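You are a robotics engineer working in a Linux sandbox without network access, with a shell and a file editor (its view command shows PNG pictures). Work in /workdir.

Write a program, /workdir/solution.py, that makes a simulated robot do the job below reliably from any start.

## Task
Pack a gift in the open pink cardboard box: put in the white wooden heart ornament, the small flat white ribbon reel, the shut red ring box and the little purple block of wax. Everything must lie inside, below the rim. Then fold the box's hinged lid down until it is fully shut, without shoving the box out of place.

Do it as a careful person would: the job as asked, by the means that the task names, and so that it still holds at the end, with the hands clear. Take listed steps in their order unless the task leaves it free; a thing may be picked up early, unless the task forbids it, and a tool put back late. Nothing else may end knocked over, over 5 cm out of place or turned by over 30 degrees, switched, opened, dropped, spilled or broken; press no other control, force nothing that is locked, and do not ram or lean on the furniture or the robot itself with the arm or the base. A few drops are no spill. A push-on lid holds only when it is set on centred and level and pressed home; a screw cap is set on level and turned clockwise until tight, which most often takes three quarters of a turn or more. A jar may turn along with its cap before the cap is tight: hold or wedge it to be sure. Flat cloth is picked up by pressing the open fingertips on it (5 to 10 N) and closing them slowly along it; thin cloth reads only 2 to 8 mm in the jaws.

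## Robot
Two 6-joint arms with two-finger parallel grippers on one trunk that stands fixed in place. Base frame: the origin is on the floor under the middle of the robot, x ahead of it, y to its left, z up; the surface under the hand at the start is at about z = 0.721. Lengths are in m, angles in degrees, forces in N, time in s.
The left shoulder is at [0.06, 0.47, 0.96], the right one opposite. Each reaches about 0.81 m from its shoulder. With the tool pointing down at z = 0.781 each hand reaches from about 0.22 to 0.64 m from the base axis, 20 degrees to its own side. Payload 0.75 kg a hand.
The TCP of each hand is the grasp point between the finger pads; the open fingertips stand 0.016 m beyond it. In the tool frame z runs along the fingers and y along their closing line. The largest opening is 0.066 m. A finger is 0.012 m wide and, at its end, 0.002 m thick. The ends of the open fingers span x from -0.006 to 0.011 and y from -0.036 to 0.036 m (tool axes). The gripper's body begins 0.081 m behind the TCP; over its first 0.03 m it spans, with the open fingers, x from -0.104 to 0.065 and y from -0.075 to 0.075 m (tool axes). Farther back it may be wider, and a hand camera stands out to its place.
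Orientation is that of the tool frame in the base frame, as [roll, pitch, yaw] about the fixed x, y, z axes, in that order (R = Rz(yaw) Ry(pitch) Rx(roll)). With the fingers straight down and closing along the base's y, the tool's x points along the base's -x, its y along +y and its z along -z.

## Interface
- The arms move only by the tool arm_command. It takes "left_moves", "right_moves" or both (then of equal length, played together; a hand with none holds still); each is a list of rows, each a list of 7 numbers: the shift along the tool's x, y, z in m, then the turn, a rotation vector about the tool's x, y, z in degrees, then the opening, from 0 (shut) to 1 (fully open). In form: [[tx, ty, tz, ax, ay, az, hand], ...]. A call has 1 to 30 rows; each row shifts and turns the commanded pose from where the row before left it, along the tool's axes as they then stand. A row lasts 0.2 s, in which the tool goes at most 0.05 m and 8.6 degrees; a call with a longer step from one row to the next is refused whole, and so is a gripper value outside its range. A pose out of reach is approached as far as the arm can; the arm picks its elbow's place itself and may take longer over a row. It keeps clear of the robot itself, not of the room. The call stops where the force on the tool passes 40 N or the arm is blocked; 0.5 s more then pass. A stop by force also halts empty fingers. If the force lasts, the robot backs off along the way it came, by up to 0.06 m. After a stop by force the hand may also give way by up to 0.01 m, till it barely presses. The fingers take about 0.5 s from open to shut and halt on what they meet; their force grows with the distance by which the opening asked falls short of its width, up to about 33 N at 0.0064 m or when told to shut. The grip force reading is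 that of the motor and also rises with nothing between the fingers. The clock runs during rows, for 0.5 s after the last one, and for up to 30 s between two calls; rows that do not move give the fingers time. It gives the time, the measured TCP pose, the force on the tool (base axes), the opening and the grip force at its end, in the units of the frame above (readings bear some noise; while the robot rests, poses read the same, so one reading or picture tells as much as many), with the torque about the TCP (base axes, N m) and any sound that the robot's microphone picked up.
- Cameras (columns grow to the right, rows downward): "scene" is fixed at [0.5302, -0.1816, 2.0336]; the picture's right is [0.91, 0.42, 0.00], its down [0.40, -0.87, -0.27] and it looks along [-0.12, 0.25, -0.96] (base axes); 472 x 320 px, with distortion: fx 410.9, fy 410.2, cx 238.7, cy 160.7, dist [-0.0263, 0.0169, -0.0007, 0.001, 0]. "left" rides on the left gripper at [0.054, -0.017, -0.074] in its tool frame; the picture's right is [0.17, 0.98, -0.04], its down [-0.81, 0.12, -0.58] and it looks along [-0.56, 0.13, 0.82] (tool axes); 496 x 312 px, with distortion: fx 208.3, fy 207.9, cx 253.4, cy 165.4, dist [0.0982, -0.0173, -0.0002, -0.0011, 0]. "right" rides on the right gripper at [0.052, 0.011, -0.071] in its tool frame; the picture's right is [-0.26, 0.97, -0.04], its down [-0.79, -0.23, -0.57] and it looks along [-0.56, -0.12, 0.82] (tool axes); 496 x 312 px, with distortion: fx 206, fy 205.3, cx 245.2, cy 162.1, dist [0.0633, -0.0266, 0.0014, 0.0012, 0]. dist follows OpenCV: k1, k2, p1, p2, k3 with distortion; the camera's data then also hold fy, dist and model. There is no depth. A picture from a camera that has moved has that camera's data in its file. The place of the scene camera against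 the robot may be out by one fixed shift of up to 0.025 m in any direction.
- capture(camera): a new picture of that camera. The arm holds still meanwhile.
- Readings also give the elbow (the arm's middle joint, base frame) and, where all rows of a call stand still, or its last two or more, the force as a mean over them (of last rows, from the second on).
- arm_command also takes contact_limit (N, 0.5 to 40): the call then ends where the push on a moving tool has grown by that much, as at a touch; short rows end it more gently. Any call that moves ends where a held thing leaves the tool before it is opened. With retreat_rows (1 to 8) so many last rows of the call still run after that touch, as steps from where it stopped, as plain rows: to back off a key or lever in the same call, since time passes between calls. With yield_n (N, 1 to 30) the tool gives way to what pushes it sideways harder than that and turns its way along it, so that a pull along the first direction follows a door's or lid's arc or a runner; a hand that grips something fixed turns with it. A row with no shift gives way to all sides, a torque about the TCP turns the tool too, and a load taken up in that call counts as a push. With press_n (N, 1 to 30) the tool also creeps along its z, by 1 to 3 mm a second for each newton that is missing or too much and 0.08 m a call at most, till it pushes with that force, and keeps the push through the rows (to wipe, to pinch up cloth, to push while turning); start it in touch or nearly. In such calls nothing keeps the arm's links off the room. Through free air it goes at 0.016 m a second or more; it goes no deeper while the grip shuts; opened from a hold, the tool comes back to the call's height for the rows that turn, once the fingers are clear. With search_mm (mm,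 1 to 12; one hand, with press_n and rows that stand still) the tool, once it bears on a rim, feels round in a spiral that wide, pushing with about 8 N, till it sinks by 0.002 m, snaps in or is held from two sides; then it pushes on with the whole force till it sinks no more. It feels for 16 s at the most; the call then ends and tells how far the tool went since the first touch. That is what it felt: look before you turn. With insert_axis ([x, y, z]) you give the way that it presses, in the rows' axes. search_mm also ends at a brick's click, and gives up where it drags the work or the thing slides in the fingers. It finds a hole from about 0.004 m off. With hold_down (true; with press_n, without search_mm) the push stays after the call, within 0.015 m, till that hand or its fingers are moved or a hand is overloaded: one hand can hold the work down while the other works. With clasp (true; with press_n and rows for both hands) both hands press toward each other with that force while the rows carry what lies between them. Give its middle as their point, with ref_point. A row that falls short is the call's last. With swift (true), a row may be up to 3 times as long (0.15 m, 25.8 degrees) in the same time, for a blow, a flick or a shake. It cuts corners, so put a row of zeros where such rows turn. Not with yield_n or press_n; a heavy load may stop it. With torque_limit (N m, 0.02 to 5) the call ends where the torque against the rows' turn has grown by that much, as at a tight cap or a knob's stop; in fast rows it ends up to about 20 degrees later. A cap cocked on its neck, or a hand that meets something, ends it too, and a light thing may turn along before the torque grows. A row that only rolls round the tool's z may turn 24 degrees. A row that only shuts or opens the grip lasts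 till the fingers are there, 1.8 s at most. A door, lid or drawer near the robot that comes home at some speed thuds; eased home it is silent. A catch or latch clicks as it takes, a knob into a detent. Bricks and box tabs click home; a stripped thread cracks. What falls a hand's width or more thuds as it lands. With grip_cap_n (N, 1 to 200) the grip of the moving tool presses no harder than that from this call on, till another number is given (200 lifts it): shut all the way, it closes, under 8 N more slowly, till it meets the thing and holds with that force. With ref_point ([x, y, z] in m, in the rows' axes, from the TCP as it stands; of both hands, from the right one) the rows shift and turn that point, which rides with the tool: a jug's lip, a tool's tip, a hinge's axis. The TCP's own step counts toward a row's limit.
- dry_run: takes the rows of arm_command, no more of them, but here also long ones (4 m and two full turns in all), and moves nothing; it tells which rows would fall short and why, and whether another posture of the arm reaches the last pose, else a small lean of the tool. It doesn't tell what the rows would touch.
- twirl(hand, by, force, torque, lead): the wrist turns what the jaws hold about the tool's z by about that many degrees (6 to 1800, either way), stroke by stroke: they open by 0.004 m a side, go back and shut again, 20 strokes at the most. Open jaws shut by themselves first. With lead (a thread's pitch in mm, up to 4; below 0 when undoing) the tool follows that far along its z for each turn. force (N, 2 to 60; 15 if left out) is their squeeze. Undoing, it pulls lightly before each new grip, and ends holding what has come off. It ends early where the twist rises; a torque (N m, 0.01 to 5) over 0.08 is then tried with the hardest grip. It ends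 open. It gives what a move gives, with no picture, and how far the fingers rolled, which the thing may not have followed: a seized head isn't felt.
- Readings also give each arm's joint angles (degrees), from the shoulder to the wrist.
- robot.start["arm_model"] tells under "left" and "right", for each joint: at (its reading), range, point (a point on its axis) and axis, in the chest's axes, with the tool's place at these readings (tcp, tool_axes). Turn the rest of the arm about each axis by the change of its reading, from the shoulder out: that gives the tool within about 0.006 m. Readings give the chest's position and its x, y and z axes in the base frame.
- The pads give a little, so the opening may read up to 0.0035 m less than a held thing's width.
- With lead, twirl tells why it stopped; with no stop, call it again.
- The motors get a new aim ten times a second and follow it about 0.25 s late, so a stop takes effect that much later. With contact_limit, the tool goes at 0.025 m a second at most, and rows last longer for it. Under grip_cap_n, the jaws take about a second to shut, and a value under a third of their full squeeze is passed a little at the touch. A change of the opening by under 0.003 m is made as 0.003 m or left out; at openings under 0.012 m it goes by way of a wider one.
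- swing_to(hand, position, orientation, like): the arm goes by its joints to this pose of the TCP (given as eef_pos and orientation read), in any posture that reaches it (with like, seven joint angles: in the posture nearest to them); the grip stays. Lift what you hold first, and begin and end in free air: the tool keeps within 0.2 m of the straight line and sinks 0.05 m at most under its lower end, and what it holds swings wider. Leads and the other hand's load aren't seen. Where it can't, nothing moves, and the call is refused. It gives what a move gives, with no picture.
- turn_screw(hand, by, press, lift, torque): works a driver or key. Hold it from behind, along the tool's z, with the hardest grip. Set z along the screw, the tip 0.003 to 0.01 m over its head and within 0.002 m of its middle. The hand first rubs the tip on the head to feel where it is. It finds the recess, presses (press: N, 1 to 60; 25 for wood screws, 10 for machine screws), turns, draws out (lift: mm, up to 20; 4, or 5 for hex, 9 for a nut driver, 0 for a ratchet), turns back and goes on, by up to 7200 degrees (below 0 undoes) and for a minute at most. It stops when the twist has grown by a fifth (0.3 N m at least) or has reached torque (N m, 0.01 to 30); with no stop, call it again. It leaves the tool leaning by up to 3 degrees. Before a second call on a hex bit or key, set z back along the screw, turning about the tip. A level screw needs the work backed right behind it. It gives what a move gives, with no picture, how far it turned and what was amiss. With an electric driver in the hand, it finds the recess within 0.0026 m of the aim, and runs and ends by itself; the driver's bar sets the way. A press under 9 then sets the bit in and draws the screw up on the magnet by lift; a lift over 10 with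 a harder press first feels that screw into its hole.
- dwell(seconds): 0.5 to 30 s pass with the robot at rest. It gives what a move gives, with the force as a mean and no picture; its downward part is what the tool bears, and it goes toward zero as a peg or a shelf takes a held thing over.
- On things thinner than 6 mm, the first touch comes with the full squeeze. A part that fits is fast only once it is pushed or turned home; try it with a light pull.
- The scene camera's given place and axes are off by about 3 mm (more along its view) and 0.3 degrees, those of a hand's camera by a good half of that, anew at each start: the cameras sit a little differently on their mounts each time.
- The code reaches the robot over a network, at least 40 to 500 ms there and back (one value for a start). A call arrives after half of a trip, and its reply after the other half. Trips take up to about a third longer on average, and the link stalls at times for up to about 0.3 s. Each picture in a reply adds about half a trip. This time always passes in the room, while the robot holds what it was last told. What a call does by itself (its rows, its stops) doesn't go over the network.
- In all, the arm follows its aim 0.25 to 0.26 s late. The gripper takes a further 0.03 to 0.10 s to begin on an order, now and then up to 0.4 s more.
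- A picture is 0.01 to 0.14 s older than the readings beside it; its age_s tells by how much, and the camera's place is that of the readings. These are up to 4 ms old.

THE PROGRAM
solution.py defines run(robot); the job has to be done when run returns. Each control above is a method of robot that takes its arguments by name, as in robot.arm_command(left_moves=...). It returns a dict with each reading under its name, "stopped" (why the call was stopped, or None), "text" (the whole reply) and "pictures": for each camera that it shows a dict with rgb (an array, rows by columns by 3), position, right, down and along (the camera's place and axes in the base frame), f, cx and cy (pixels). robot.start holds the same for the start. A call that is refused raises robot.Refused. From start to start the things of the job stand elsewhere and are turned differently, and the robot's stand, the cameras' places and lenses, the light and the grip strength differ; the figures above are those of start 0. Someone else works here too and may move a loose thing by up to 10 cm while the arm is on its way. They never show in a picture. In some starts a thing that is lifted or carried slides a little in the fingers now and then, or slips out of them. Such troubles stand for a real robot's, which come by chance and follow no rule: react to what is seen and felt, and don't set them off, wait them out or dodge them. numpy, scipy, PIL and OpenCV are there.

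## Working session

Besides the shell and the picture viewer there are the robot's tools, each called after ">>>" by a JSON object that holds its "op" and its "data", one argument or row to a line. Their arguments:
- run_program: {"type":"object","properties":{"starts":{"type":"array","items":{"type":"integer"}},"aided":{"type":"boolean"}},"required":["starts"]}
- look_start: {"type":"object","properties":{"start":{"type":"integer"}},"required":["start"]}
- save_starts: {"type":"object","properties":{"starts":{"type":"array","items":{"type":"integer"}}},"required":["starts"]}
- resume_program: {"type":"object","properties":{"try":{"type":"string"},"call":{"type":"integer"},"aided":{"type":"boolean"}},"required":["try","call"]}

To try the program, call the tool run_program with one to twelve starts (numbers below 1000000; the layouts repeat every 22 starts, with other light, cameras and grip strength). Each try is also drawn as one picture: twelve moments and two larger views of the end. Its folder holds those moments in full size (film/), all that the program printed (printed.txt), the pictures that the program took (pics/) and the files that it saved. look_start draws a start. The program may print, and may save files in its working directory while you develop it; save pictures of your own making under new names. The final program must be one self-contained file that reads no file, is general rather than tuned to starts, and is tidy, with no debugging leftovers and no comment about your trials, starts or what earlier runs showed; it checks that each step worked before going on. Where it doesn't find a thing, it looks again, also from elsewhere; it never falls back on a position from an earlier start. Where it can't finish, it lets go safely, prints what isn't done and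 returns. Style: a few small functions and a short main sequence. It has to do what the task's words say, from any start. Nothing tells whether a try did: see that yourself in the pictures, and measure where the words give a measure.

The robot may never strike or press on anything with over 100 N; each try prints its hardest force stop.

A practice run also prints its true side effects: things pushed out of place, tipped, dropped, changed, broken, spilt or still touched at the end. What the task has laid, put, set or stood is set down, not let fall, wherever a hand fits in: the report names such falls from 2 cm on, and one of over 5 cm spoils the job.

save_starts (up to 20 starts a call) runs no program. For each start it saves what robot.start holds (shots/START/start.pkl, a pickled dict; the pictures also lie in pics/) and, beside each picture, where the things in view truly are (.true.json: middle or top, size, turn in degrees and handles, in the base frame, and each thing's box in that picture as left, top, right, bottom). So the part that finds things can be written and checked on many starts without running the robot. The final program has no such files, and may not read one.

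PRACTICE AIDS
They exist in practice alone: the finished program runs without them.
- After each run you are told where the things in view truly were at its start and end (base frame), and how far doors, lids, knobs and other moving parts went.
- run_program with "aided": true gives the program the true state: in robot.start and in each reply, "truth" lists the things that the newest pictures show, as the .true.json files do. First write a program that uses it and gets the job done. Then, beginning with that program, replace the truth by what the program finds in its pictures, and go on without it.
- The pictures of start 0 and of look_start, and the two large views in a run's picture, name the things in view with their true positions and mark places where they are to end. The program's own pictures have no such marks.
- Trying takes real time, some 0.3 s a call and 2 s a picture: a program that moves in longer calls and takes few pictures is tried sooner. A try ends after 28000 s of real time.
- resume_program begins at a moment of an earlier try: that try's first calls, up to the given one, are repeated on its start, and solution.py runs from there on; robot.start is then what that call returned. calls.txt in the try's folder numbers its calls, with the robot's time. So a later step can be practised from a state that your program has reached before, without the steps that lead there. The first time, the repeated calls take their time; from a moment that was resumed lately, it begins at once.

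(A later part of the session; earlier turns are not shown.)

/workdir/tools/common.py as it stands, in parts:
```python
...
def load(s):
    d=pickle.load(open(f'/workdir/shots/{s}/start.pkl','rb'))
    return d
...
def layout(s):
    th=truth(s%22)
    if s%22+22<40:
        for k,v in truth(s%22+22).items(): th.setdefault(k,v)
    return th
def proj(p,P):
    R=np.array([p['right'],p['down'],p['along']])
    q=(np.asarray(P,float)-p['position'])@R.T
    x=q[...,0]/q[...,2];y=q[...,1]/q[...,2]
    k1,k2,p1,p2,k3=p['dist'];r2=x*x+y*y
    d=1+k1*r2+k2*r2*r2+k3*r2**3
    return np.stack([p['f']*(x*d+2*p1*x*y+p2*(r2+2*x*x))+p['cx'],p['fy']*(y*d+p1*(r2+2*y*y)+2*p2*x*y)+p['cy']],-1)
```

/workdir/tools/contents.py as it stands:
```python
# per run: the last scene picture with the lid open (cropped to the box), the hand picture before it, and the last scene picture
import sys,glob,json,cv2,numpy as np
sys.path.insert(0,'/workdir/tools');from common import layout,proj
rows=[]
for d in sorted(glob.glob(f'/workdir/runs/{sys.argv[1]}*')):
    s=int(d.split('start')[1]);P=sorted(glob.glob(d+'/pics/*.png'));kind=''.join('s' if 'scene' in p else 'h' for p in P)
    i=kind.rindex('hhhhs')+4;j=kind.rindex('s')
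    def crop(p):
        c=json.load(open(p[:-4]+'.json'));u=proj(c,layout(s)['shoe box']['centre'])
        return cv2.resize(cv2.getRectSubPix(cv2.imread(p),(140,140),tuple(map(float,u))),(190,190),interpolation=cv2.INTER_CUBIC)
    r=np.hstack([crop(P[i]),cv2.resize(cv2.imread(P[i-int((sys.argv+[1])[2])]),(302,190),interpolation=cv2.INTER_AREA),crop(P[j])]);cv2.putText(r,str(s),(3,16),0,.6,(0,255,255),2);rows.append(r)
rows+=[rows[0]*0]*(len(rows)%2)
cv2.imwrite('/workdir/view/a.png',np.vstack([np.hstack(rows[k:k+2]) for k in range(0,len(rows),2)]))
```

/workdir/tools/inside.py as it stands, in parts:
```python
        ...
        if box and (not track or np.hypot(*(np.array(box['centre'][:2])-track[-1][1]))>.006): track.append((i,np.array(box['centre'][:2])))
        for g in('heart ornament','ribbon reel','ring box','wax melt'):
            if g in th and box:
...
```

```bash
cd /workdir && kill $(cat /tmp/memlog.pid); echo "least free MB: $(sort -n /tmp/memlog.txt | head -1) of $(wc -l < /tmp/memlog.txt) samples"; python3 tools/contents.py 032; for s in 334 339; do ls runs/032_start$s/pics | grep png | sed 's/_\(.\).*/\1/; s/^0*//' | tr '\n' ' '; echo; awk '{printf "%s", ($4=="capture")?"["$1"]":($4=="swing_to")?"S":"."}' runs/032_start$s/calls.txt | cut -c1-900; echo; done
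```

```text
least free MB: 1612 of 393 samples
l r s 6s 8l 10l 14r 16r 21l 23l 26l 28l 32r 35r 37r 40r 45s 46l 48s 49l 58s 64s 66l 69l 71l 74l 78r 80r 83r 85r 89s 90l 92s 93l 106s 108l 110l 112l 115l 118r 121r 123r 125r 129s 130l 132s 133l 140s 145s 147l 149l 151l 153l 157r 159r 161r 165r 169s 170l 172s 173l 184s 186l 188l 190l 192l 196r 198r 200r 202r 207s 208l 210s 211l 223s 225l 227l 229l 231l 234r 237r 239r 241r 246s 247l 249s 250l 262s 264l 266l 268l 270l 274r 278r 280r 282r 286s 287l 289s 290l 295s 298s 299l 309l 311s 312l 314s 315l 322s 324s 325l 335l 337l 339l 341s 342l 344s 345l 350s 352s 353l 361l 363l 365l 367l 369l 371l 373l 375l 377s 379l 382s 390s 392l 395s 401s 403l 
..SS[5].[7].[9]..[12].[14]..[17].[19].[21].[23]..[26].[28].[30].[32]..[35][36].[38][39]......[46]..S.[51].[53].[55].[57].[59]..[62].[64].[66].[68]..[71][72].[74][75]..........[86].[88].[90].[92].[94]..[97].[99].[101].[103]..[106][107].[109][110]......[117]..S.[122].[124].[126].[128].[130]..[133].[135].[137]..[140]..[143][144].[146][147]..........[158].[160].[162].[164].[166]..[169].[171].[173].[175]...[179][180].[182][183].........S.[195].[197].[199].[201].[203]..[206].[208].[210].[212]...[216][217].[219][220].........S.[232].[234].[236].[238].[240]...[244]..[247].[249].[251]..[254][255].[257][258]....[263]..[266][267].........[277].[279][280].[282][283]......[290].[292][293].........[303].[305].[307].[309][310].[312][313]....[318].[320][321].......[329].[331].[333].[335].[337].[339].[341].[343].[345].[347]..[350].......[358].[360]..[363].....[369].[371].

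l r s 6s 8l 10l 14r 16r 21l 23l 26l 29l 33r 36r 38r 42r 46s 47l 49s 50l 56s 58s 59l 73l 76s 77l 79s 80l 89s 92s 93l 102l 104s 106s 108l 110l 113l 115l 119r 121r 123r 125r 129s 130l 132s 133l 142s 145s 146l 158l 160l 162l 165s 166l 168s 169l 174s 177s 178l 189l 191l 193l 195l 197l 199l 201l 204s 206l 209s 218s 220l 223s 236s 238l 
..SS[5].[7].[9]..[12].[14]..[17].[19].[21].[23]..[26].[28].[30]..[33]..[36][37].[39][40]....[45].[47][48]...........[60].[62][63].[65][66].......[74]..[77][78].......[86].[88].[90].[92].[94].[96].[98]..[101].[103].[105].[107]..[110][111].[113][114].......[122]..[125][126]..........[137].[139].[141].[143][144].[146][147]....[152]..[155][156].........[166].[168].[170].[172].[174].[176].[178].[180].[182]..[185].......[193].[195]..[198]............[211].[213].
```

View /workdir/view/a.png

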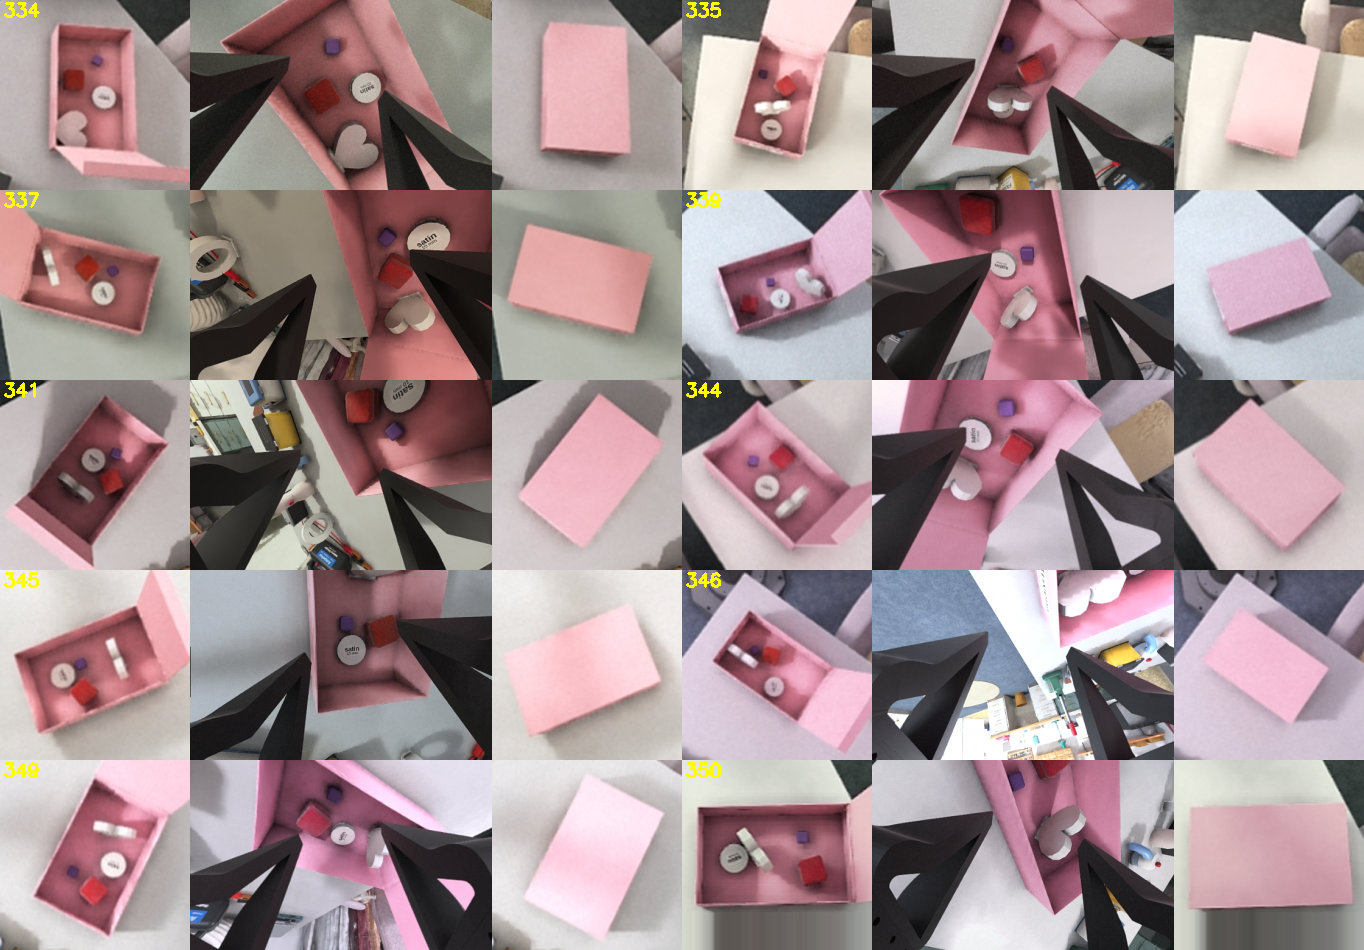

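```bash
cd /workdir && cat > tools/pics.py <<'E'
# python3 tools/pics.py RUN idx... : the program's own pictures; scene pictures are cropped round the work
import cv2,glob,sys,json,numpy as np
sys.path.insert(0,'/workdir/tools');from common import layout,proj
run=sys.argv[1];th=layout(int(run.split('start')[1]));ims=[]
for i in map(int,sys.argv[2:]):
    p=glob.glob(f'/workdir/runs/{run}/pics/{i:03d}_*.png')[0];im=cv2.imread(p)
    if 'scene' in p: im=cv2.getRectSubPix(im,(280,180),tuple(map(float,proj(json.load(open(p[:-4]+'.json')),(np.array(th['shoe box']['centre'])+th['heart ornament']['centre'])/2))))
    im=cv2.resize(im,(350,225),interpolation=cv2.INTER_AREA);cv2.putText(im,str(i),(3,16),0,.6,(0,255,255),2);ims.append(im)
ims+=[ims[0]*0]*(-len(ims)%4)
cv2.imwrite('/workdir/view/a.png',np.vstack([np.hstack(ims[k:k+4]) for k in range(0,len(ims),4)]))
E
python3 tools/pics.py 032_start334 49 58 64 93 106 133 140 145 173 184 211 223 250 262 290 299
```

```text
(no output)
```

View /workdir/view/a.png

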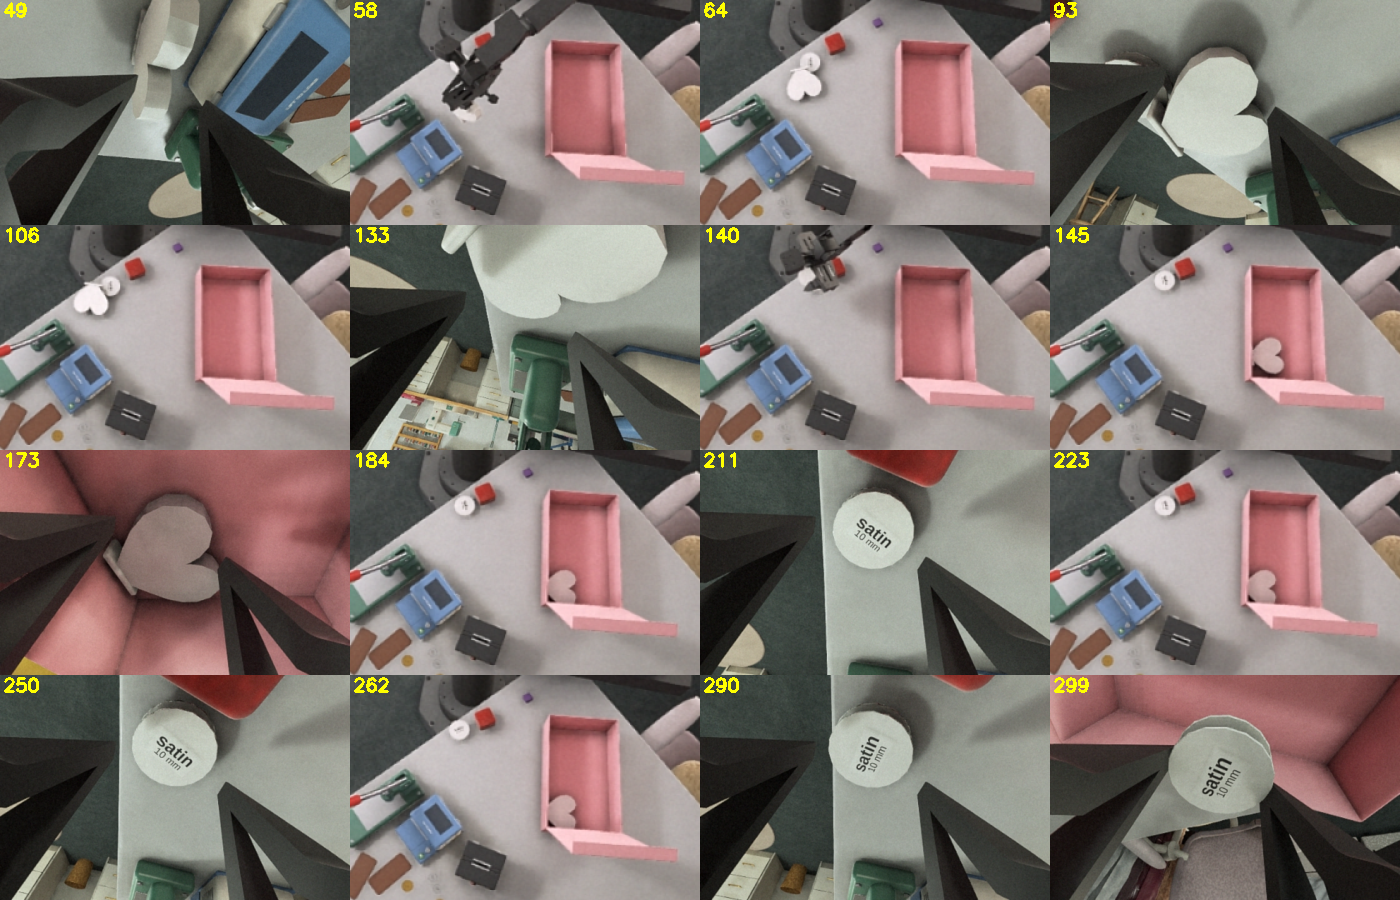

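```bash
cd /workdir && md5sum solution.py /tmp/final_v2.py && wc -l src/*.py && ls && ls tries | tail -15
```

```text
a070eb4981d67797c767a866e4533863  solution.py
a070eb4981d67797c767a866e4533863  /tmp/final_v2.py
  117 src/a_kin.py
  225 src/b_world.py
  437 src/c_see.py
  249 src/d_plan.py
  104 src/e_path.py
  206 src/f_arm.py
  307 src/g_task.py
 1645 total
dev
exp
pics
runs
shots
solution.py
src
start0
tools
viewls: cannot access 'tries': No such file or directory
```

```bash
cd /workdir && cat src/g_task.py
```

```text
# ---------------------------------------------------------------- finding the things

ENOUGH = {"box": 1, "heart": 3.5, "reel": 4, "ring box": 5, "wax": 1.5}
SWING = np.arange(0, 110, 1.5) * DEG


def glances(crew):
    """Views of the table from the hands, which stay higher than the open lid."""
    for side in SHOULDER:
        arm = crew.arm(side)
        for waist in (30, 60):
            arm.follow(np.linspace(arm.q, np.r_[-np.sign(SHOULDER[side][1]) * waist * DEG, HOME[side][1:4], 80 * DEG, 0], 40))
            yield arm.camera.view()
        arm.follow(np.linspace(arm.q, HOME[side], 40))


def guess_box(world, views):
    """Enter the box as the first view that shows it has it. The pink in all views tells which end has the lid."""
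    for view in views:
        guesses = []
        for lid, yaw in grid((94, 98, 102, 105), range(0, 360, 90)) * DEG:
            guess = world.with_lid(lid)
            find = search(guess, [view], LIES["box"][0], near(np.r_[0, 0, yaw], np.inf, 50 * DEG))
            if find.score > ENOUGH["box"]:
                guess.put(find.lie, find.spot, ROUGHLY)
                guesses.append((find.score + 2 * sum(lid_evidence(guess, other, [lid])[0] for other in views), lid, find))
                DEBUG("guess", lid / DEG, find.spot, find.score, guesses[-1][0])
        if guesses:
            _, lid, find = max(guesses, key=lambda guess: guess[0])
            world.reset("lid", lid, DOUBT["lid"])
            world.put(find.lie, find.spot, ROUGHLY)
            return view
    raise Trouble("the box is not to be seen")


def find_box(crew):
    """Find the box, and in the same view the brightly coloured gifts, which help to tell where the cameras are."""
    world, view = crew.world, crew.overview()
    if "box" in world.known:
        box_moved(world, view)
        for part in ("box", "scene camera"):
            world.loosen(part, np.array(DOUBT[part]) / 2)
    else:
        view = guess_box(world, [view, *glances(crew)])
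    for name in {"ring box", "wax"} - set(world.known):
        locate(world, [view], name, 0.5)
    observe(world, view)
    world.loosen("lid", DOUBT["lid"])
    return view


def survey(crew):
    """Find the box, the table's edges, the clutter and the gifts that are not yet packed. Look closer if one is missing."""
    world = crew.world
    for name in set(GIFTS) - set(world.packed):
        world.forget(name)
    views = [find_box(crew)]
    map_table(world, views)
    top = grid(np.arange(0.22, 0.8, 0.03), np.arange(-0.5, 0.5, 0.03), [world.table + 0.015])
    top = top[world.inland(top) > 0]
    points = np.r_[top, apply(world.pose("box"), SOLIDS["box"][0])]
    worth = np.ones(len(points))
    for reach in (0.45, 0.33):
        for side in SHOULDER:
            for share in (0.1, 0.02, 0.02, 0.02):
                worth[len(top):] = share * worth[:len(top)].sum()
                views.append(crew.arm(side).look_at(points, worth, reach)[0])
        for view in views:
            observe(copy(world), view)
        world.reset("lid", SWING[np.argmax(sum(lid_evidence(world, view, SWING) for view in views))], [2 * DEG])
        DEBUG("lid is at", world.lid / DEG)
        if world.lid < 80 * DEG:
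            raise Trouble("the lid does not stand open")
        map_table(world, views)
        for name in [name for name in reversed(GIFTS) if name not in world.packed]:
            world.forget(name)
            if not locate(world, views, name, ENOUGH[name]) and reach < 0.4 and name in world.misplaced:
                locate(world, views, name, ENOUGH[name] / 3, world.in_box)
        if set(GIFTS) <= set(world.known):
            break
    map_clutter(world, views)


def watch_box(crew):
    if box_moved(crew.world, crew.overview()):
        raise Trouble("the box has moved")


def check(crew, arm, name, doubt):
    """Look at a body from where the hand is, and make sure that it and the box are still in their places.
    A place is not doubted twice, for a survey has borne it out in between."""
    watch_box(crew)
    crew.world.loosen(name, doubt)
    spot, (view, matches) = crew.world.spot(name)[:2], arm.look()
    match = matches.get(name, 1) if name in GIFTS and norm(spot - crew.doubted) > 0.008 else 1
    if match < MATCH[name] or match < 0.55 and strayed(crew.world, view, name, 0.05):
        crew.doubted = spot
        raise Trouble(f"the {name} is not where it was")


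def inspect(world, arm, name):
    """See that a gift lies as it was set down, or else how it has come to lie.
    In the box a small one may lean on another, or be hidden by it."""
    points, views = apply(world.pose(name), CORE[name]), []
    worth = np.ones(len(points))
    for _ in range(3):
        view, matches = arm.look_at(points, worth, 0.27, [name])
        if matches.get(name, 0) > 0.68:
            return
        views.append(view)
    if locate(world, views, name, 1, near(world.spot(name), 0.08)):
        return
    hidden = any(distance(points, block).min() < 0.005 for block in world.blocks(["box", "lid", name]))
    missing = not hidden and max(colour_share(world, view, name) for view in views) < 0.25
    if missing or name == "heart" or name not in world.packed:
        world.forget(name)
        world.misplaced |= {name}
        raise Trouble(f"the {name} is not where it was set down")


# ---------------------------------------------------------------- packing

def pick(crew, arm, plan):
    """Take a gift, aiming by a look from above it and another from close by, and lift it."""
    world, lie, stop = crew.world, plan.lie, plan.pick
    hold, hover = np.linalg.inv(rigid(world.pose(lie.name))) @ stop.pose, shifted(stop.pose, stop.away)
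    clear = (world.table + world.lie[lie.name].height + 0.035 - stop.pose[2, 3]) / RISE
    arm.travel(inverse(arm.side, hover))
    check(crew, arm, lie.name, [0.004, 0.004, 3 * DEG])
    arm.exit, arm.opening = hover, opening_for(lie)
    arm.line(shifted(rigid(world.pose(lie.name)) @ hold, clear * stop.away))
    check(crew, arm, lie.name, [0.001, 0.001, DEG])
    goal, within = rigid(world.pose(lie.name)) @ hold, 0.001 + lie.holds[0][2, 3] / 15
    arm.settle(shifted(goal, (clear - 0.1) * stop.away), 0.7 * within)
    if arm.settle(goal, within) > within + 0.005:
        arm.upset = True
        raise Trouble(f"the fingers do not get down to the {lie.name}")
    DEBUG("at grip", (arm.pose - goal)[:3, 3] * 1e3)
    arm.fingers(0, SQUEEZE[lie.name])
    DEBUG("grip", lie.name, arm.width, arm.reply[arm.side + "_grasp_force"])
    if abs(arm.width - lie.grip) > 0.007:
        arm.fingers(opening_for(lie))
        raise Trouble(f"the fingers missed the {lie.name}")
    arm.held, arm.grasp = lie, plan.grasp
    world.forget(lie.name)
    arm.back_out()


def place(crew, arm, stop):
    """Set the held gift down, aiming by a look at the box, and see how it lies."""
    world, lie = crew.world, arm.held
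    relative, lift = np.linalg.inv(rigid(world.pose("box"))) @ stop.pose, sag(lie) * UP
    watch_box(crew)
    arm.travel(inverse(arm.side, shifted(stop.pose, lift + stop.away)))
    check(crew, arm, "box", [0.001, 0.001, 0.3 * DEG])
    goal = rigid(world.pose("box")) @ relative
    arm.exit = shifted(goal, lift + stop.away)
    arm.settle(shifted(goal, lift + 0.92 * stop.away), 0.002)
    arm.line(shifted(goal, lift + 0.05 * stop.away))
    arm.lower(goal, sag(lie) + 0.05 * RISE)
    DEBUG("at place", (arm.pose - goal)[:3, 3] * 1e3, arm.width)
    T = arm.pose @ np.linalg.inv(lie.frame @ arm.grasp)
    if T[2, 3] - world.table > sag(lie) + 0.02:
        raise Trouble(f"the {lie.name} does not get down to its place")
    arm.held = None
    arm.fingers(opening_for(lie, LET_GO))
    world.put(lie, np.r_[T[:2, 3], np.arctan2(T[1, 0], T[0, 0])], NEARLY)
    arm.back_out()
    arm.opening = FULL
    world.loosen("box", [0.002, 0.002, 0.7 * DEG])
    inspect(world, arm, lie.name)


def unpacked(world):
    """The gifts that are outside the box, or lie in it in a way that reaches up to its rim."""
    return [name for name in GIFTS if name not in world.packed or world.lie[name].height > HEIGHT - 2 * CARD]


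def pack(crew, name):
    """Move a gift to its place in the box, by way of the table where no one grip serves for both taking and placing it."""
    world = crew.world
    for relays in range(1, 4):
        waiting = [gift for gift in GIFTS if gift in world.known and gift in {*unpacked(world), *world.misplaced}]
        waiting.sort(key=lambda gift: (gift != name, gift not in world.packed))
        world.misplaced -= {name} & set(waiting)
        plan = name in waiting and plan_transfer(world, waiting, RELAY * relays)
        if not plan:
            return
        DEBUG("plan", name, plan.side, plan.pick.cost, plan.place.cost, np.arccos(-(plan.lie.frame @ plan.grasp)[2, 2]) / DEG)
        arm = crew.arm(plan.side)
        pick(crew, arm, plan)
        place(crew, arm, plan.place)


def pack_gifts(crew):
    """Pack what can be packed, and see that it lies in the box. Room is to be made for a gift that stays stuck."""
    world = crew.world
    survey(crew)
    for name in sorted(GIFTS, key=lambda name: name not in world.packed):
        pack(crew, name)
    for name in world.packed:
        inspect(world, crew.nearest("box"), name)
    stuck, world.stuck = world.stuck, frozenset(unpacked(world)) & set(world.known)
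    if stuck & world.stuck:
        world.misplaced |= set(world.packed)
    if unpacked(world):
        raise Trouble("not packed: " + ", ".join(unpacked(world)))


# ---------------------------------------------------------------- shutting the lid

AJAR, SHUT = 7 * DEG, 1.2 * DEG


def gauge_lid(crew):
    """Measure the lid's angle by the scene camera and then from close by: roughly by its colour, finely by its edges."""
    world = crew.world
    score = -0.05 * abs(SWING - world.lid) / np.sqrt(world.cov[SLOT["lid"], SLOT["lid"]])
    for close in (False, True):
        corners = np.vstack([apply(world.pose(name), SOLIDS[name][0]) for name in ("box", "lid")])
        view = crew.nearest("box").look_at(corners, np.ones(len(corners)), 0.35)[0] if close else crew.overview()
        for _ in range(2):
            seen = lid_evidence(world, view, SWING)
            world.reset("lid", SWING[np.argmax(score + seen)], [5 * DEG])
            if close or not box_moved(world, view):
                break
        DEBUG("gauge", world.lid / DEG)
        score += seen
        world.loosen("box", [0.002, 0.002, 0.7 * DEG] * (not close))
        observe(world, view)


def press(arm):
    """Push straight down, a little harder each time, until the catch has clicked. Tells whether it did."""
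    for _ in range(20):
        clicked = "click" in arm.reply["text"]
        arm.send(shifted(arm.aim, np.outer((-0.001, -0.002), UP)))
        DEBUG("press", arm.pose[2, 3] * 1e3 - arm.world.table * 1e3, arm.reply[arm.side + "_force"])
        if clicked:
            return True
    return False


def push_lid(crew, end):
    """Push the lid toward this angle with the shut fingertips, and press it home if that is 0. Tells whether it clicked."""
    side, way, angles = plan_stroke(crew.world, end)
    DEBUG("stroke", side, way, angles[[0, -1]] / DEG)
    world, arm = crew.world.with_lid(crew.world.lid), crew.arm(side)
    arm.fingers(0)
    arm.travel(inverse(side, on_lid(world, angles[0], way)))
    watch_box(crew)
    marks = np.linspace(angles[0], angles[-1], len(angles) // 4 + 2)
    for a, b in zip(marks, marks[1:]):
        arm.exit = on_lid(world, a, way)
        crew.world.reset("lid", b, [60 * DEG])
        arm.follow(np.r_[[arm.q], inverse(side, on_lid(world, np.linspace(a, b, 40), way))], 0.3)
        DEBUG("lid", b / DEG, (arm.pose - on_lid(world, b, way))[:3, 3] * 1e3, arm.reply[side + "_force"])
    clicked = angles[-1] == 0 and press(arm)
    arm.park()
    return clicked


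def shut_lid(crew):
    clicked = False
    for _ in range(5):
        gauge_lid(crew)
        if crew.world.lid < (2 if clicked else 1) * SHUT:
            return
        clicked = push_lid(crew, AJAR if crew.world.lid > 3 * AJAR else 0)
    raise Trouble("the lid is not shut")


# ---------------------------------------------------------------- the job

def clear_hands(crew):
    """Set down on free table what a hand still holds, and take both arms out of the way."""
    for arm in crew.arms:
        arm.back_out()
        if arm.held:
            spots, extra = table_spots(crew.world, arm.held)
            extra += 0.5 * norm(spots[:, :2, 3] - arm.pose[:2, 3])
            spheres = carrying(arm.side, arm.held, arm.grasp)
            place(crew, arm, best_stop(crew.world, arm.side, spots @ arm.grasp, spheres, (), extra, sag(arm.held)))
        arm.park()


def persist(crew, tries, *steps):
    """Take the steps, and start over after a trouble. Tells whether they were got through."""
    for _ in range(tries):
        try:
            for step in steps:
                step(crew)
            return True
        except (Trouble, crew.robot.Refused) as trouble:
            print("Trouble:", trouble)
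    return False


def run(robot):
    crew = Crew(robot)
    for arm in crew.arms:
        arm.follow(np.linspace(arm.q, HOME[arm.side], 40))
    if not persist(crew, 14, clear_hands, pack_gifts):
        print("Not done: the lid is open, and these are not known to be packed:", ", ".join(unpacked(crew.world)) or "none")
    elif not persist(crew, 3, clear_hands, shut_lid):
        print("Not done: the gifts are packed, but the lid is not fully shut")
    persist(crew, 3, clear_hands)
```

```bash
cd /workdir && cat src/a_kin.py src/b_world.py
```

```text
"""Pack four gifts in the pink box and fold its lid shut.

All places are in the base frame. Lengths are in m and angles in radians.
"""
from collections import namedtuple
from copy import copy
from functools import lru_cache

import cv2
import numpy as np
from scipy import ndimage
from scipy.spatial import ConvexHull
from scipy.spatial.transform import Rotation

DEG = np.pi / 180
UP = np.array([0.0, 0.0, 1.0])
RNG = np.random.default_rng(0)


class Trouble(Exception):
    """A step did not work out."""


# ---------------------------------------------------------------- geometry

def turn(axis, angle):
    """Rotation matrices about the x, y or z axis (0, 1, 2)."""
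    angle = np.asarray(angle, float)
    j, k = (axis + 1) % 3, (axis + 2) % 3
    R = np.zeros(angle.shape + (3, 3))
    R[..., axis, axis] = 1
    R[..., j, j] = R[..., k, k] = np.cos(angle)
    R[..., k, j] = np.sin(angle)
    R[..., j, k] = -np.sin(angle)
    return R


def frame(R=np.eye(3), p=(0, 0, 0)):
    """4 x 4 poses from rotations and positions."""
    p = np.asarray(p, float)
    T = np.zeros(np.broadcast_shapes(R.shape[:-2], p.shape[:-1]) + (4, 4))
    T[..., :3, :3], T[..., :3, 3], T[..., 3, 3] = R, p, 1
    return T


def shifted(T, offset):
    return frame(T[..., :3, :3], T[..., :3, 3] + offset)


def rigid(T):
    """A body's frame without its scale."""
    return frame(T[:3, :3] / norm(T[:3, 0]), T[:3, 3])


def apply(T, points):
    return points @ T[..., :3, :3].swapaxes(-1, -2) + T[..., None, :3, 3]


def grid(*values):
    """Every combination of the values, one to a row."""
    return np.stack(np.meshgrid(*values, indexing="ij"), -1).reshape(-1, len(values)).astype(float)


def norm(v):
    return np.linalg.norm(v, axis=-1)


def distance(points, block):
    """How far points lie from a cuboid, given by its frame and its lowest and highest corner."""
    T, low, high = block
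    out = np.abs(apply(np.linalg.inv(T), points) - (low + high) / 2) - (high - low) / 2
    return np.sqrt(np.einsum("...i,...i", *[np.maximum(out, 0)] * 2))


def chunked(function, rows, size):
    """A function of many rows, worked out a few at a time to save memory."""
    return np.concatenate([function(part) for part in np.array_split(rows, len(rows) // size + 1)])


# ---------------------------------------------------------------- the arms' kinematics

SHOULDER = {"left": np.array([0.06, 0.47, 0.96]), "right": np.array([0.06, -0.47, 0.96])}
UPPER_ARM, FOREARM, HAND, CRANK = np.hypot(0.3, 0.05955), 0.3, 0.1997, np.arctan2(0.05955, 0.3)
FLANGE, FULL = turn(1, 90 * DEG), 0.066
STAND = (np.eye(4), np.array([-0.3, -0.61, 0.76]), np.array([0.18, 0.61, 0.845]))


def forward(side, q):
    """The tool's pose for joint angles [waist, shoulder, elbow, roll, wrist, spin]."""
    fore = turn(2, q[..., 0]) @ turn(1, q[..., 1] + q[..., 2] - 90 * DEG)
    R = fore @ turn(0, q[..., 3]) @ turn(1, q[..., 4]) @ turn(0, q[..., 5]) @ FLANGE
    return frame(R, elbow(side, q) + FOREARM * fore[..., 0] + HAND * R[..., 2])


def elbow(side, q):
    return SHOULDER[side] + UPPER_ARM * (turn(2, q[..., 0]) @ turn(1, q[..., 1] + CRANK))[..., 2]


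def inverse(side, T):
    """Joint angles for tool poses; a pose out of reach gives a straight elbow."""
    wrist = T[..., :3, 3] - HAND * T[..., :3, 2] - SHOULDER[side]
    d = norm(wrist)
    waist = np.arctan2(wrist[..., 1], wrist[..., 0])
    lift = np.arccos(np.clip((UPPER_ARM ** 2 + d ** 2 - FOREARM ** 2) / (2 * UPPER_ARM * d), -1, 1))
    bend = np.arccos(np.clip((d ** 2 - UPPER_ARM ** 2 - FOREARM ** 2) / (2 * UPPER_ARM * FOREARM), -1, 1))
    shoulder = np.arccos(wrist[..., 2] / d) - lift - CRANK
    fore = turn(2, waist) @ turn(1, shoulder + bend + CRANK - 90 * DEG)
    M = fore.swapaxes(-1, -2) @ T[..., :3, :3] @ FLANGE.T
    return np.stack([waist, shoulder, bend + CRANK, np.arctan2(M[..., 1, 0], -M[..., 2, 0]),
                     np.arccos(np.clip(M[..., 0, 0], -1, 1)), np.arctan2(M[..., 0, 1], M[..., 0, 2])], -1)


def read_pose(reply, side):
    R = Rotation.from_euler("xyz", reply[side + "_orientation"], degrees=True).as_matrix()
    return frame(R, reply[side + "_eef_pos"])


# ---------------------------------------------------------------- the things and what is known of them

GIFTS = ("heart", "reel", "ring box", "wax")
SIZE = {"heart": np.array([0.094, 0.022, 0.083]), "reel": np.array([0.056, 0.056, 0.014]),
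        "ring box": np.array([0.048, 0.048, 0.035]), "wax": np.array([0.024, 0.024, 0.014])}
LENGTH, WIDTH, HEIGHT, CARD, FLAP = 0.29, 0.18, 0.095, 0.003, 0.03
HINGE = np.array([-LENGTH / 2, 0, HEIGHT + 0.001])
Edges = namedtuple("Edges", "middle along one other clear")
Lie = namedtuple("Lie", "name frame height period grip holds")


def cuboid(low, high):
    return grid(*zip(low, high))


def rounded(size, corner, bevel):
    """Corners of a block that stands on z = 0, with rounded upright edges and bevelled rims."""
    a = (np.arange(16) + 0.5) * np.pi / 8
    ray = np.c_[np.cos(a), np.sin(a)]
    layers = (bevel, 0), (0.3 * bevel, 0.3 * bevel), (0, bevel)
    return np.vstack([np.c_[np.sign(ray) * (size[:2] / 2 - corner) + ray * (corner - inset), np.full(16, z)]
                      for inset, rise in layers for z in (rise, size[2] - rise)])


def heart_solids():
    half = [(0, 66), (6, 75), (13, 81), (23, 83), (34, 80), (43, 71), (47, 58), (42, 42), (33, 28), (14, 8), (0, 8)]
    lobes = [np.array([(sign * x, y, z) for x, z in half for y in (-9.5, 9.5)]) / 1000 for sign in (-1, 1)]
    return lobes + [cuboid((-0.025, -0.011, 0), (0.025, 0.011, 0.008))]


def fingertips():
    """The last 36 mm of the fully open fingers, in the tool frame."""
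    tip, root = grid((-0.001, 0.0094), (0.033, 0.0336), (0.016,)), grid((-0.0073, 0.017), (0.033, 0.0476), (-0.02,))
    return [np.vstack([tip, root]) * (1, sign, 1) for sign in (-1, 1)]


def clear_ways(point, hulls):
    """For each direction in a cube of 11 x 11 x 11, whether a ray from the point misses the convex hulls."""
    ways, clear = grid(*[range(-5, 6)] * 3), np.ones(11 ** 3, bool)
    for faces in hulls:
        rate = ways @ faces[:, :3].T + 1e-9
        t = -(faces @ np.r_[point, 1] + 0.001) / rate
        clear &= np.where(rate < 0, t, 0).max(1) >= np.where(rate > 0, t, np.inf).min(1)
    return clear.reshape(11, 11, 11)


def edges_of(solids, step):
    """Short pieces of the edges of convex solids, each with the normals of its two faces and from where it shows."""
    rows, hulls = [], [ConvexHull(corners) for corners in solids]
    for hull in hulls:
        others = [h.equations for h in hulls if h is not hull]
        for (i, k), j in np.ndenumerate(hull.neighbors):
            one, other = hull.equations[[i, j], :3]
            if i < j and one @ other < 0.9999:
                a, b = hull.points[np.delete(hull.simplices[i], k)]
                n = int(np.ceil(norm(b - a) / step))
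                along = (b - a) / n * np.sign(np.cross(one, other) @ (b - a))
                rows += [(p, along, one, other, clear_ways(p, others)) for p in a + np.outer((np.arange(n) + 0.5) / n, b - a)
                         if all(max(faces @ np.r_[p, 1]) > 1e-4 for faces in others)]
    return Edges(*map(np.array, zip(*rows)))


# Each body as cuboids (lowest and highest corner) for clearance, and as convex solids for its outline.
# The ring box's top is a solid of its own, for it stands out better than its sides.
BLOCKS = {"box": [((-LENGTH / 2, y, 0), (LENGTH / 2, y + CARD, HEIGHT)) for y in (-WIDTH / 2, WIDTH / 2 - CARD)] +
                 [((x, -WIDTH / 2, 0), (x + CARD, WIDTH / 2, HEIGHT)) for x in (-LENGTH / 2, LENGTH / 2 - CARD)],
          "lid": [((0, -WIDTH / 2, 0), (LENGTH + CARD, WIDTH / 2, CARD)),
                  ((LENGTH, -WIDTH / 2, -FLAP), (LENGTH + CARD, WIDTH / 2, 0))],
          "heart": [((-0.046, -0.01, 0), (0.046, 0.01, 0.083))],
          "reel": [((-0.028, -0.015, 0), (0.028, 0.015, 0.014)), ((-0.015, -0.028, 0), (0.015, 0.028, 0.014))],
          "ring box": [((-0.024, -0.024, 0), (0.024, 0.024, 0.035))], "wax": [((-0.012, -0.012, 0), (0.012, 0.012, 0.014))]}
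SOLIDS = {"box": [cuboid((-LENGTH / 2, -WIDTH / 2, 0), (LENGTH / 2, WIDTH / 2, HEIGHT))],
          "lid": [cuboid(*block) for block in BLOCKS["lid"]], "heart": heart_solids(),
          "ring box": [rounded(SIZE["ring box"], 0.006, 0.004),
                       rounded(np.array([0.046, 0.046, 0.0005]), 0.005, 0) + 0.0352 * UP],
          "reel": [rounded(SIZE["reel"], 0.028, 0)], "wax": [rounded(SIZE["wax"], 0.004, 0.003)], "fingers": fingertips()}
EDGES = {name: edges_of(solids, {"box": 0.012, "lid": 0.012, "fingers": 0.004}.get(name, 0.008))
         for name, solids in SOLIDS.items()}


def lying(name, R, period, grip=0.0, *holds):
    """A way for a body to lie, turned by R. It looks the same after a turn by the period, and is gripped across this width.
    A hold gives the body's x and z between the fingers, their heading and from how many sides they come. Turns are in degrees."""
    corners = np.vstack(SOLIDS[name]) @ R.T
    low, high = corners.min(0), corners.max(0)
    T = frame(R, -np.r_[(low + high)[:2] / 2, low[2]])
    holds = [frame(turn(2, (heading + 360 * side / sides) * DEG), T[:3] @ (x, 0, z, 1))
             for x, z, heading, sides in holds for side in range(sides)]
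    return Lie(name, T, high[2] - low[2], period * DEG, grip, holds)


def extremes(lie):
    """The corners of a gift that stand out farthest to the sides."""
    corners = np.vstack(SOLIDS[lie.name])
    return corners[np.unique(np.argmax(apply(lie.frame, corners) @ turn(2, np.arange(8) * np.pi / 4)[..., 0].T, 0))]


# The usual way comes first. A flat heart is held by its foot or by a lobe. One that has rolled onto a lobe, or lies on top of
# another gift, has no holds of its own, for it is not set down like that.
LEVEL, TIPPED = np.eye(3), turn(0, 90 * DEG)
LIES = {name: [lying(name, *way) for way in ways] for name, ways in {
    "box": [(LEVEL, 360)],
    "heart": [(LEVEL, 180, 0.019, (0, 0.049, 0, 2)),
              (turn(2, 90 * DEG) @ TIPPED, 360, 0.05, (0, 0.004, 0, 2), (0.03, 0.062, 53, 2), (-0.03, 0.062, -53, 2)),
              (TIPPED @ TIPPED, 180, 0.022, (0, 0.006, 0, 2)), (turn(1, 66 * DEG), 360)],
    "reel": [(LEVEL, 0, 0.056, (0, 0.007, 0, 24)), (TIPPED, 180, 0.014, (0, 0.007, 0, 2))],
    "ring box": [(LEVEL, 90, 0.048, (0, 0.013, 0, 4)), (TIPPED, 180, 0.035, (0, 0.0175, 0, 2))],
    "wax": [(LEVEL, 90, 0.024, (0, 0.007, 0, 4)), (TIPPED, 180, 0.014, (0, 0.007, 0, 2))]}.items()}
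LIES["heart"].append(LIES["heart"][1]._replace(frame=shifted(LIES["heart"][1].frame, 0.011 * UP), height=0.035, holds=[]))

# The unknowns, each with how far it may be off at first. A camera has a turn and a shift, an arm the offsets of
# its joints (their mean, and as they are now), and a body x, y, yaw and the log of its scale.
DOUBT = {"table": [0.006], "lid": [4 * DEG], "scene camera": [0.005] * 3 + [0.012] * 3,
         **{side + " camera": [0.003] * 3 + [0.0012] * 3 for side in SHOULDER},
         **{side + " mean": np.array([1.2, 0.6, 0.6, 2.5, 1.6, 2.5]) * DEG for side in SHOULDER},
         **{side: np.array([0.12, 0.1, 0.15, 0.3, 0.3, 0.35]) * DEG for side in SHOULDER},
         **{name: [0.015, 0.015, 8 * DEG, 0.015] for name in ("box",) + GIFTS}}
ROUGHLY, NEARLY = [0.03, 0.03, 6 * DEG], [0.005, 0.005, 4 * DEG]
SLOT = {name: np.arange(end - len(doubt), end)
        for (name, doubt), end in zip(DOUBT.items(), np.cumsum([len(d) for d in DOUBT.values()]))}


CELL, CORNER, CELLS, LEVELS, TALLEST = 0.01, np.array([0.1, -0.75]), (95, 150), 41, 26


def cell(points):
    """Indices into the map of the table."""
    index = np.clip(np.rint((points[..., :2] - CORNER) / CELL).astype(int), 0, np.array(CELLS) - 1)
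    return index[..., 0], index[..., 1]


class World:
    """The estimate of the things' places and of the cameras' and joints' errors, with its covariance."""

    def __init__(self):
        self.cov = np.diag(np.concatenate(list(DOUBT.values())) ** 2)
        self.x = np.zeros(len(self.cov))
        self.x[SLOT["table"]], self.x[SLOT["lid"]] = 0.721, 101 * DEG
        # Misplaced gifts may lie anyhow in the box, and are to be set down anew. For stuck ones no way into it was found.
        self.known, self.packed, self.misplaced, self.stuck = [], [], frozenset(), frozenset()
        self.lie = {name: lies[0] for name, lies in LIES.items()}
        # The distance to the nearest clutter, the share of the top that is not bare, and the table's corner: none mapped yet.
        self.room = np.broadcast_to(np.maximum(np.arange(LEVELS) - TALLEST, 0) * CELL, CELLS + (LEVELS,))
        self.litter, self.corner = np.ones(CELLS), frame(p=(-9, -9, 0))
        self.postures = {side: np.inf for side in SHOULDER}

    @property
    def table(self):
        return self.x[SLOT["table"][0]]

    @property
    def lid(self):
        return self.x[SLOT["lid"][0]]

    def with_lid(self, angle):
        """A copy in which the lid stands at this angle."""
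        other = copy(self)
        other.x, other.cov = self.x.copy(), self.cov.copy()
        other.x[SLOT["lid"]] = angle
        return other

    def pose(self, name, x=None):
        """A body's frame, scaled to its size; x may hold many trial estimates."""
        x = self.x if x is None else x
        if name == "lid":
            return self.pose("box", x) @ frame(turn(1, -x[..., SLOT["lid"][0]]), HINGE)
        px, py, yaw, scale = np.moveaxis(x[..., SLOT[name]], -1, 0)
        z = x[..., SLOT["table"][0]] + CARD * (name in self.packed)
        return frame(turn(2, yaw) * np.exp(scale)[..., None, None], np.stack([px, py, z], -1)) @ self.lie[name].frame

    def spot(self, name):
        """A body's x, y and yaw."""
        return self.x[SLOT[name][:3]]

    def handling(self, name):
        """The way of lying for which a gift is gripped, and in which it is set down."""
        return max((lie for lie in LIES[name] if lie.holds), key=lambda lie: lie.frame[2, :3] @ self.lie[name].frame[2, :3])

    def loosen(self, part, doubt):
        """Allow for a change of this size in the first few unknowns of a part."""
        slot = SLOT[part][:len(doubt)]
        self.cov[slot, slot] += np.square(doubt)

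    def drift(self, side, q):
        """Allow for the change of an arm's offsets about their mean, now that it has come to this posture."""
        kept, now = np.exp(-0.02 - abs(q - self.postures[side]).max() / (90 * DEG)), SLOT[side]
        F = np.eye(len(self.x))
        F[now, now], F[now, SLOT[side + " mean"]] = kept, 1 - kept
        self.x, self.cov, self.postures = F @ self.x, F @ self.cov @ F.T, {**self.postures, side: q}
        self.loosen(side, DOUBT[side] * np.sqrt(1 - kept ** 2))

    def reset(self, part, values, doubt):
        """Begin the estimate of the first few unknowns of a part anew."""
        slot = SLOT[part][:len(doubt)]
        self.x[slot], self.cov[slot, :], self.cov[:, slot] = values, 0, 0
        self.loosen(part, doubt)

    def put(self, lie, spot, doubt):
        """Take a body to lie in this way at this x, y, yaw now. What is packed goes along with the box."""
        name, before = lie.name, self.spot(lie.name)
        self.reset(name, spot, doubt)
        self.forget(name)
        self.known, self.lie = self.known + [name], {**self.lie, name: lie}
        if name == "box":
            self.known += ["lid"] * ("lid" not in self.known)
            for gift in self.packed:
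                self.put(self.lie[gift], spot + turn(2, spot[2] - before[2]) @ (self.spot(gift) - before), NEARLY)
        elif self.in_box(spot[None])[0]:
            self.packed.append(name)

    def forget(self, name):
        self.known, self.packed = ([n for n in names if n != name] for names in (self.known, self.packed))

    def inland(self, points):
        """How far inside the table's edges these places lie."""
        return ((points[..., :2] - self.corner[:2, 3]) @ self.corner[:2, :2]).min(-1)

    def in_box(self, points):
        return (np.abs(apply(np.linalg.inv(self.pose("box")), points)[..., :2]) < (LENGTH / 2, WIDTH / 2)).all(-1)

    def blocks(self, without=(), x=None):
        """Every known body as cuboids: a frame, and the lowest and highest corner in it."""
        return [(self.pose(name, x), *np.array(block)) for name in self.known if name not in without for block in BLOCKS[name]]
```

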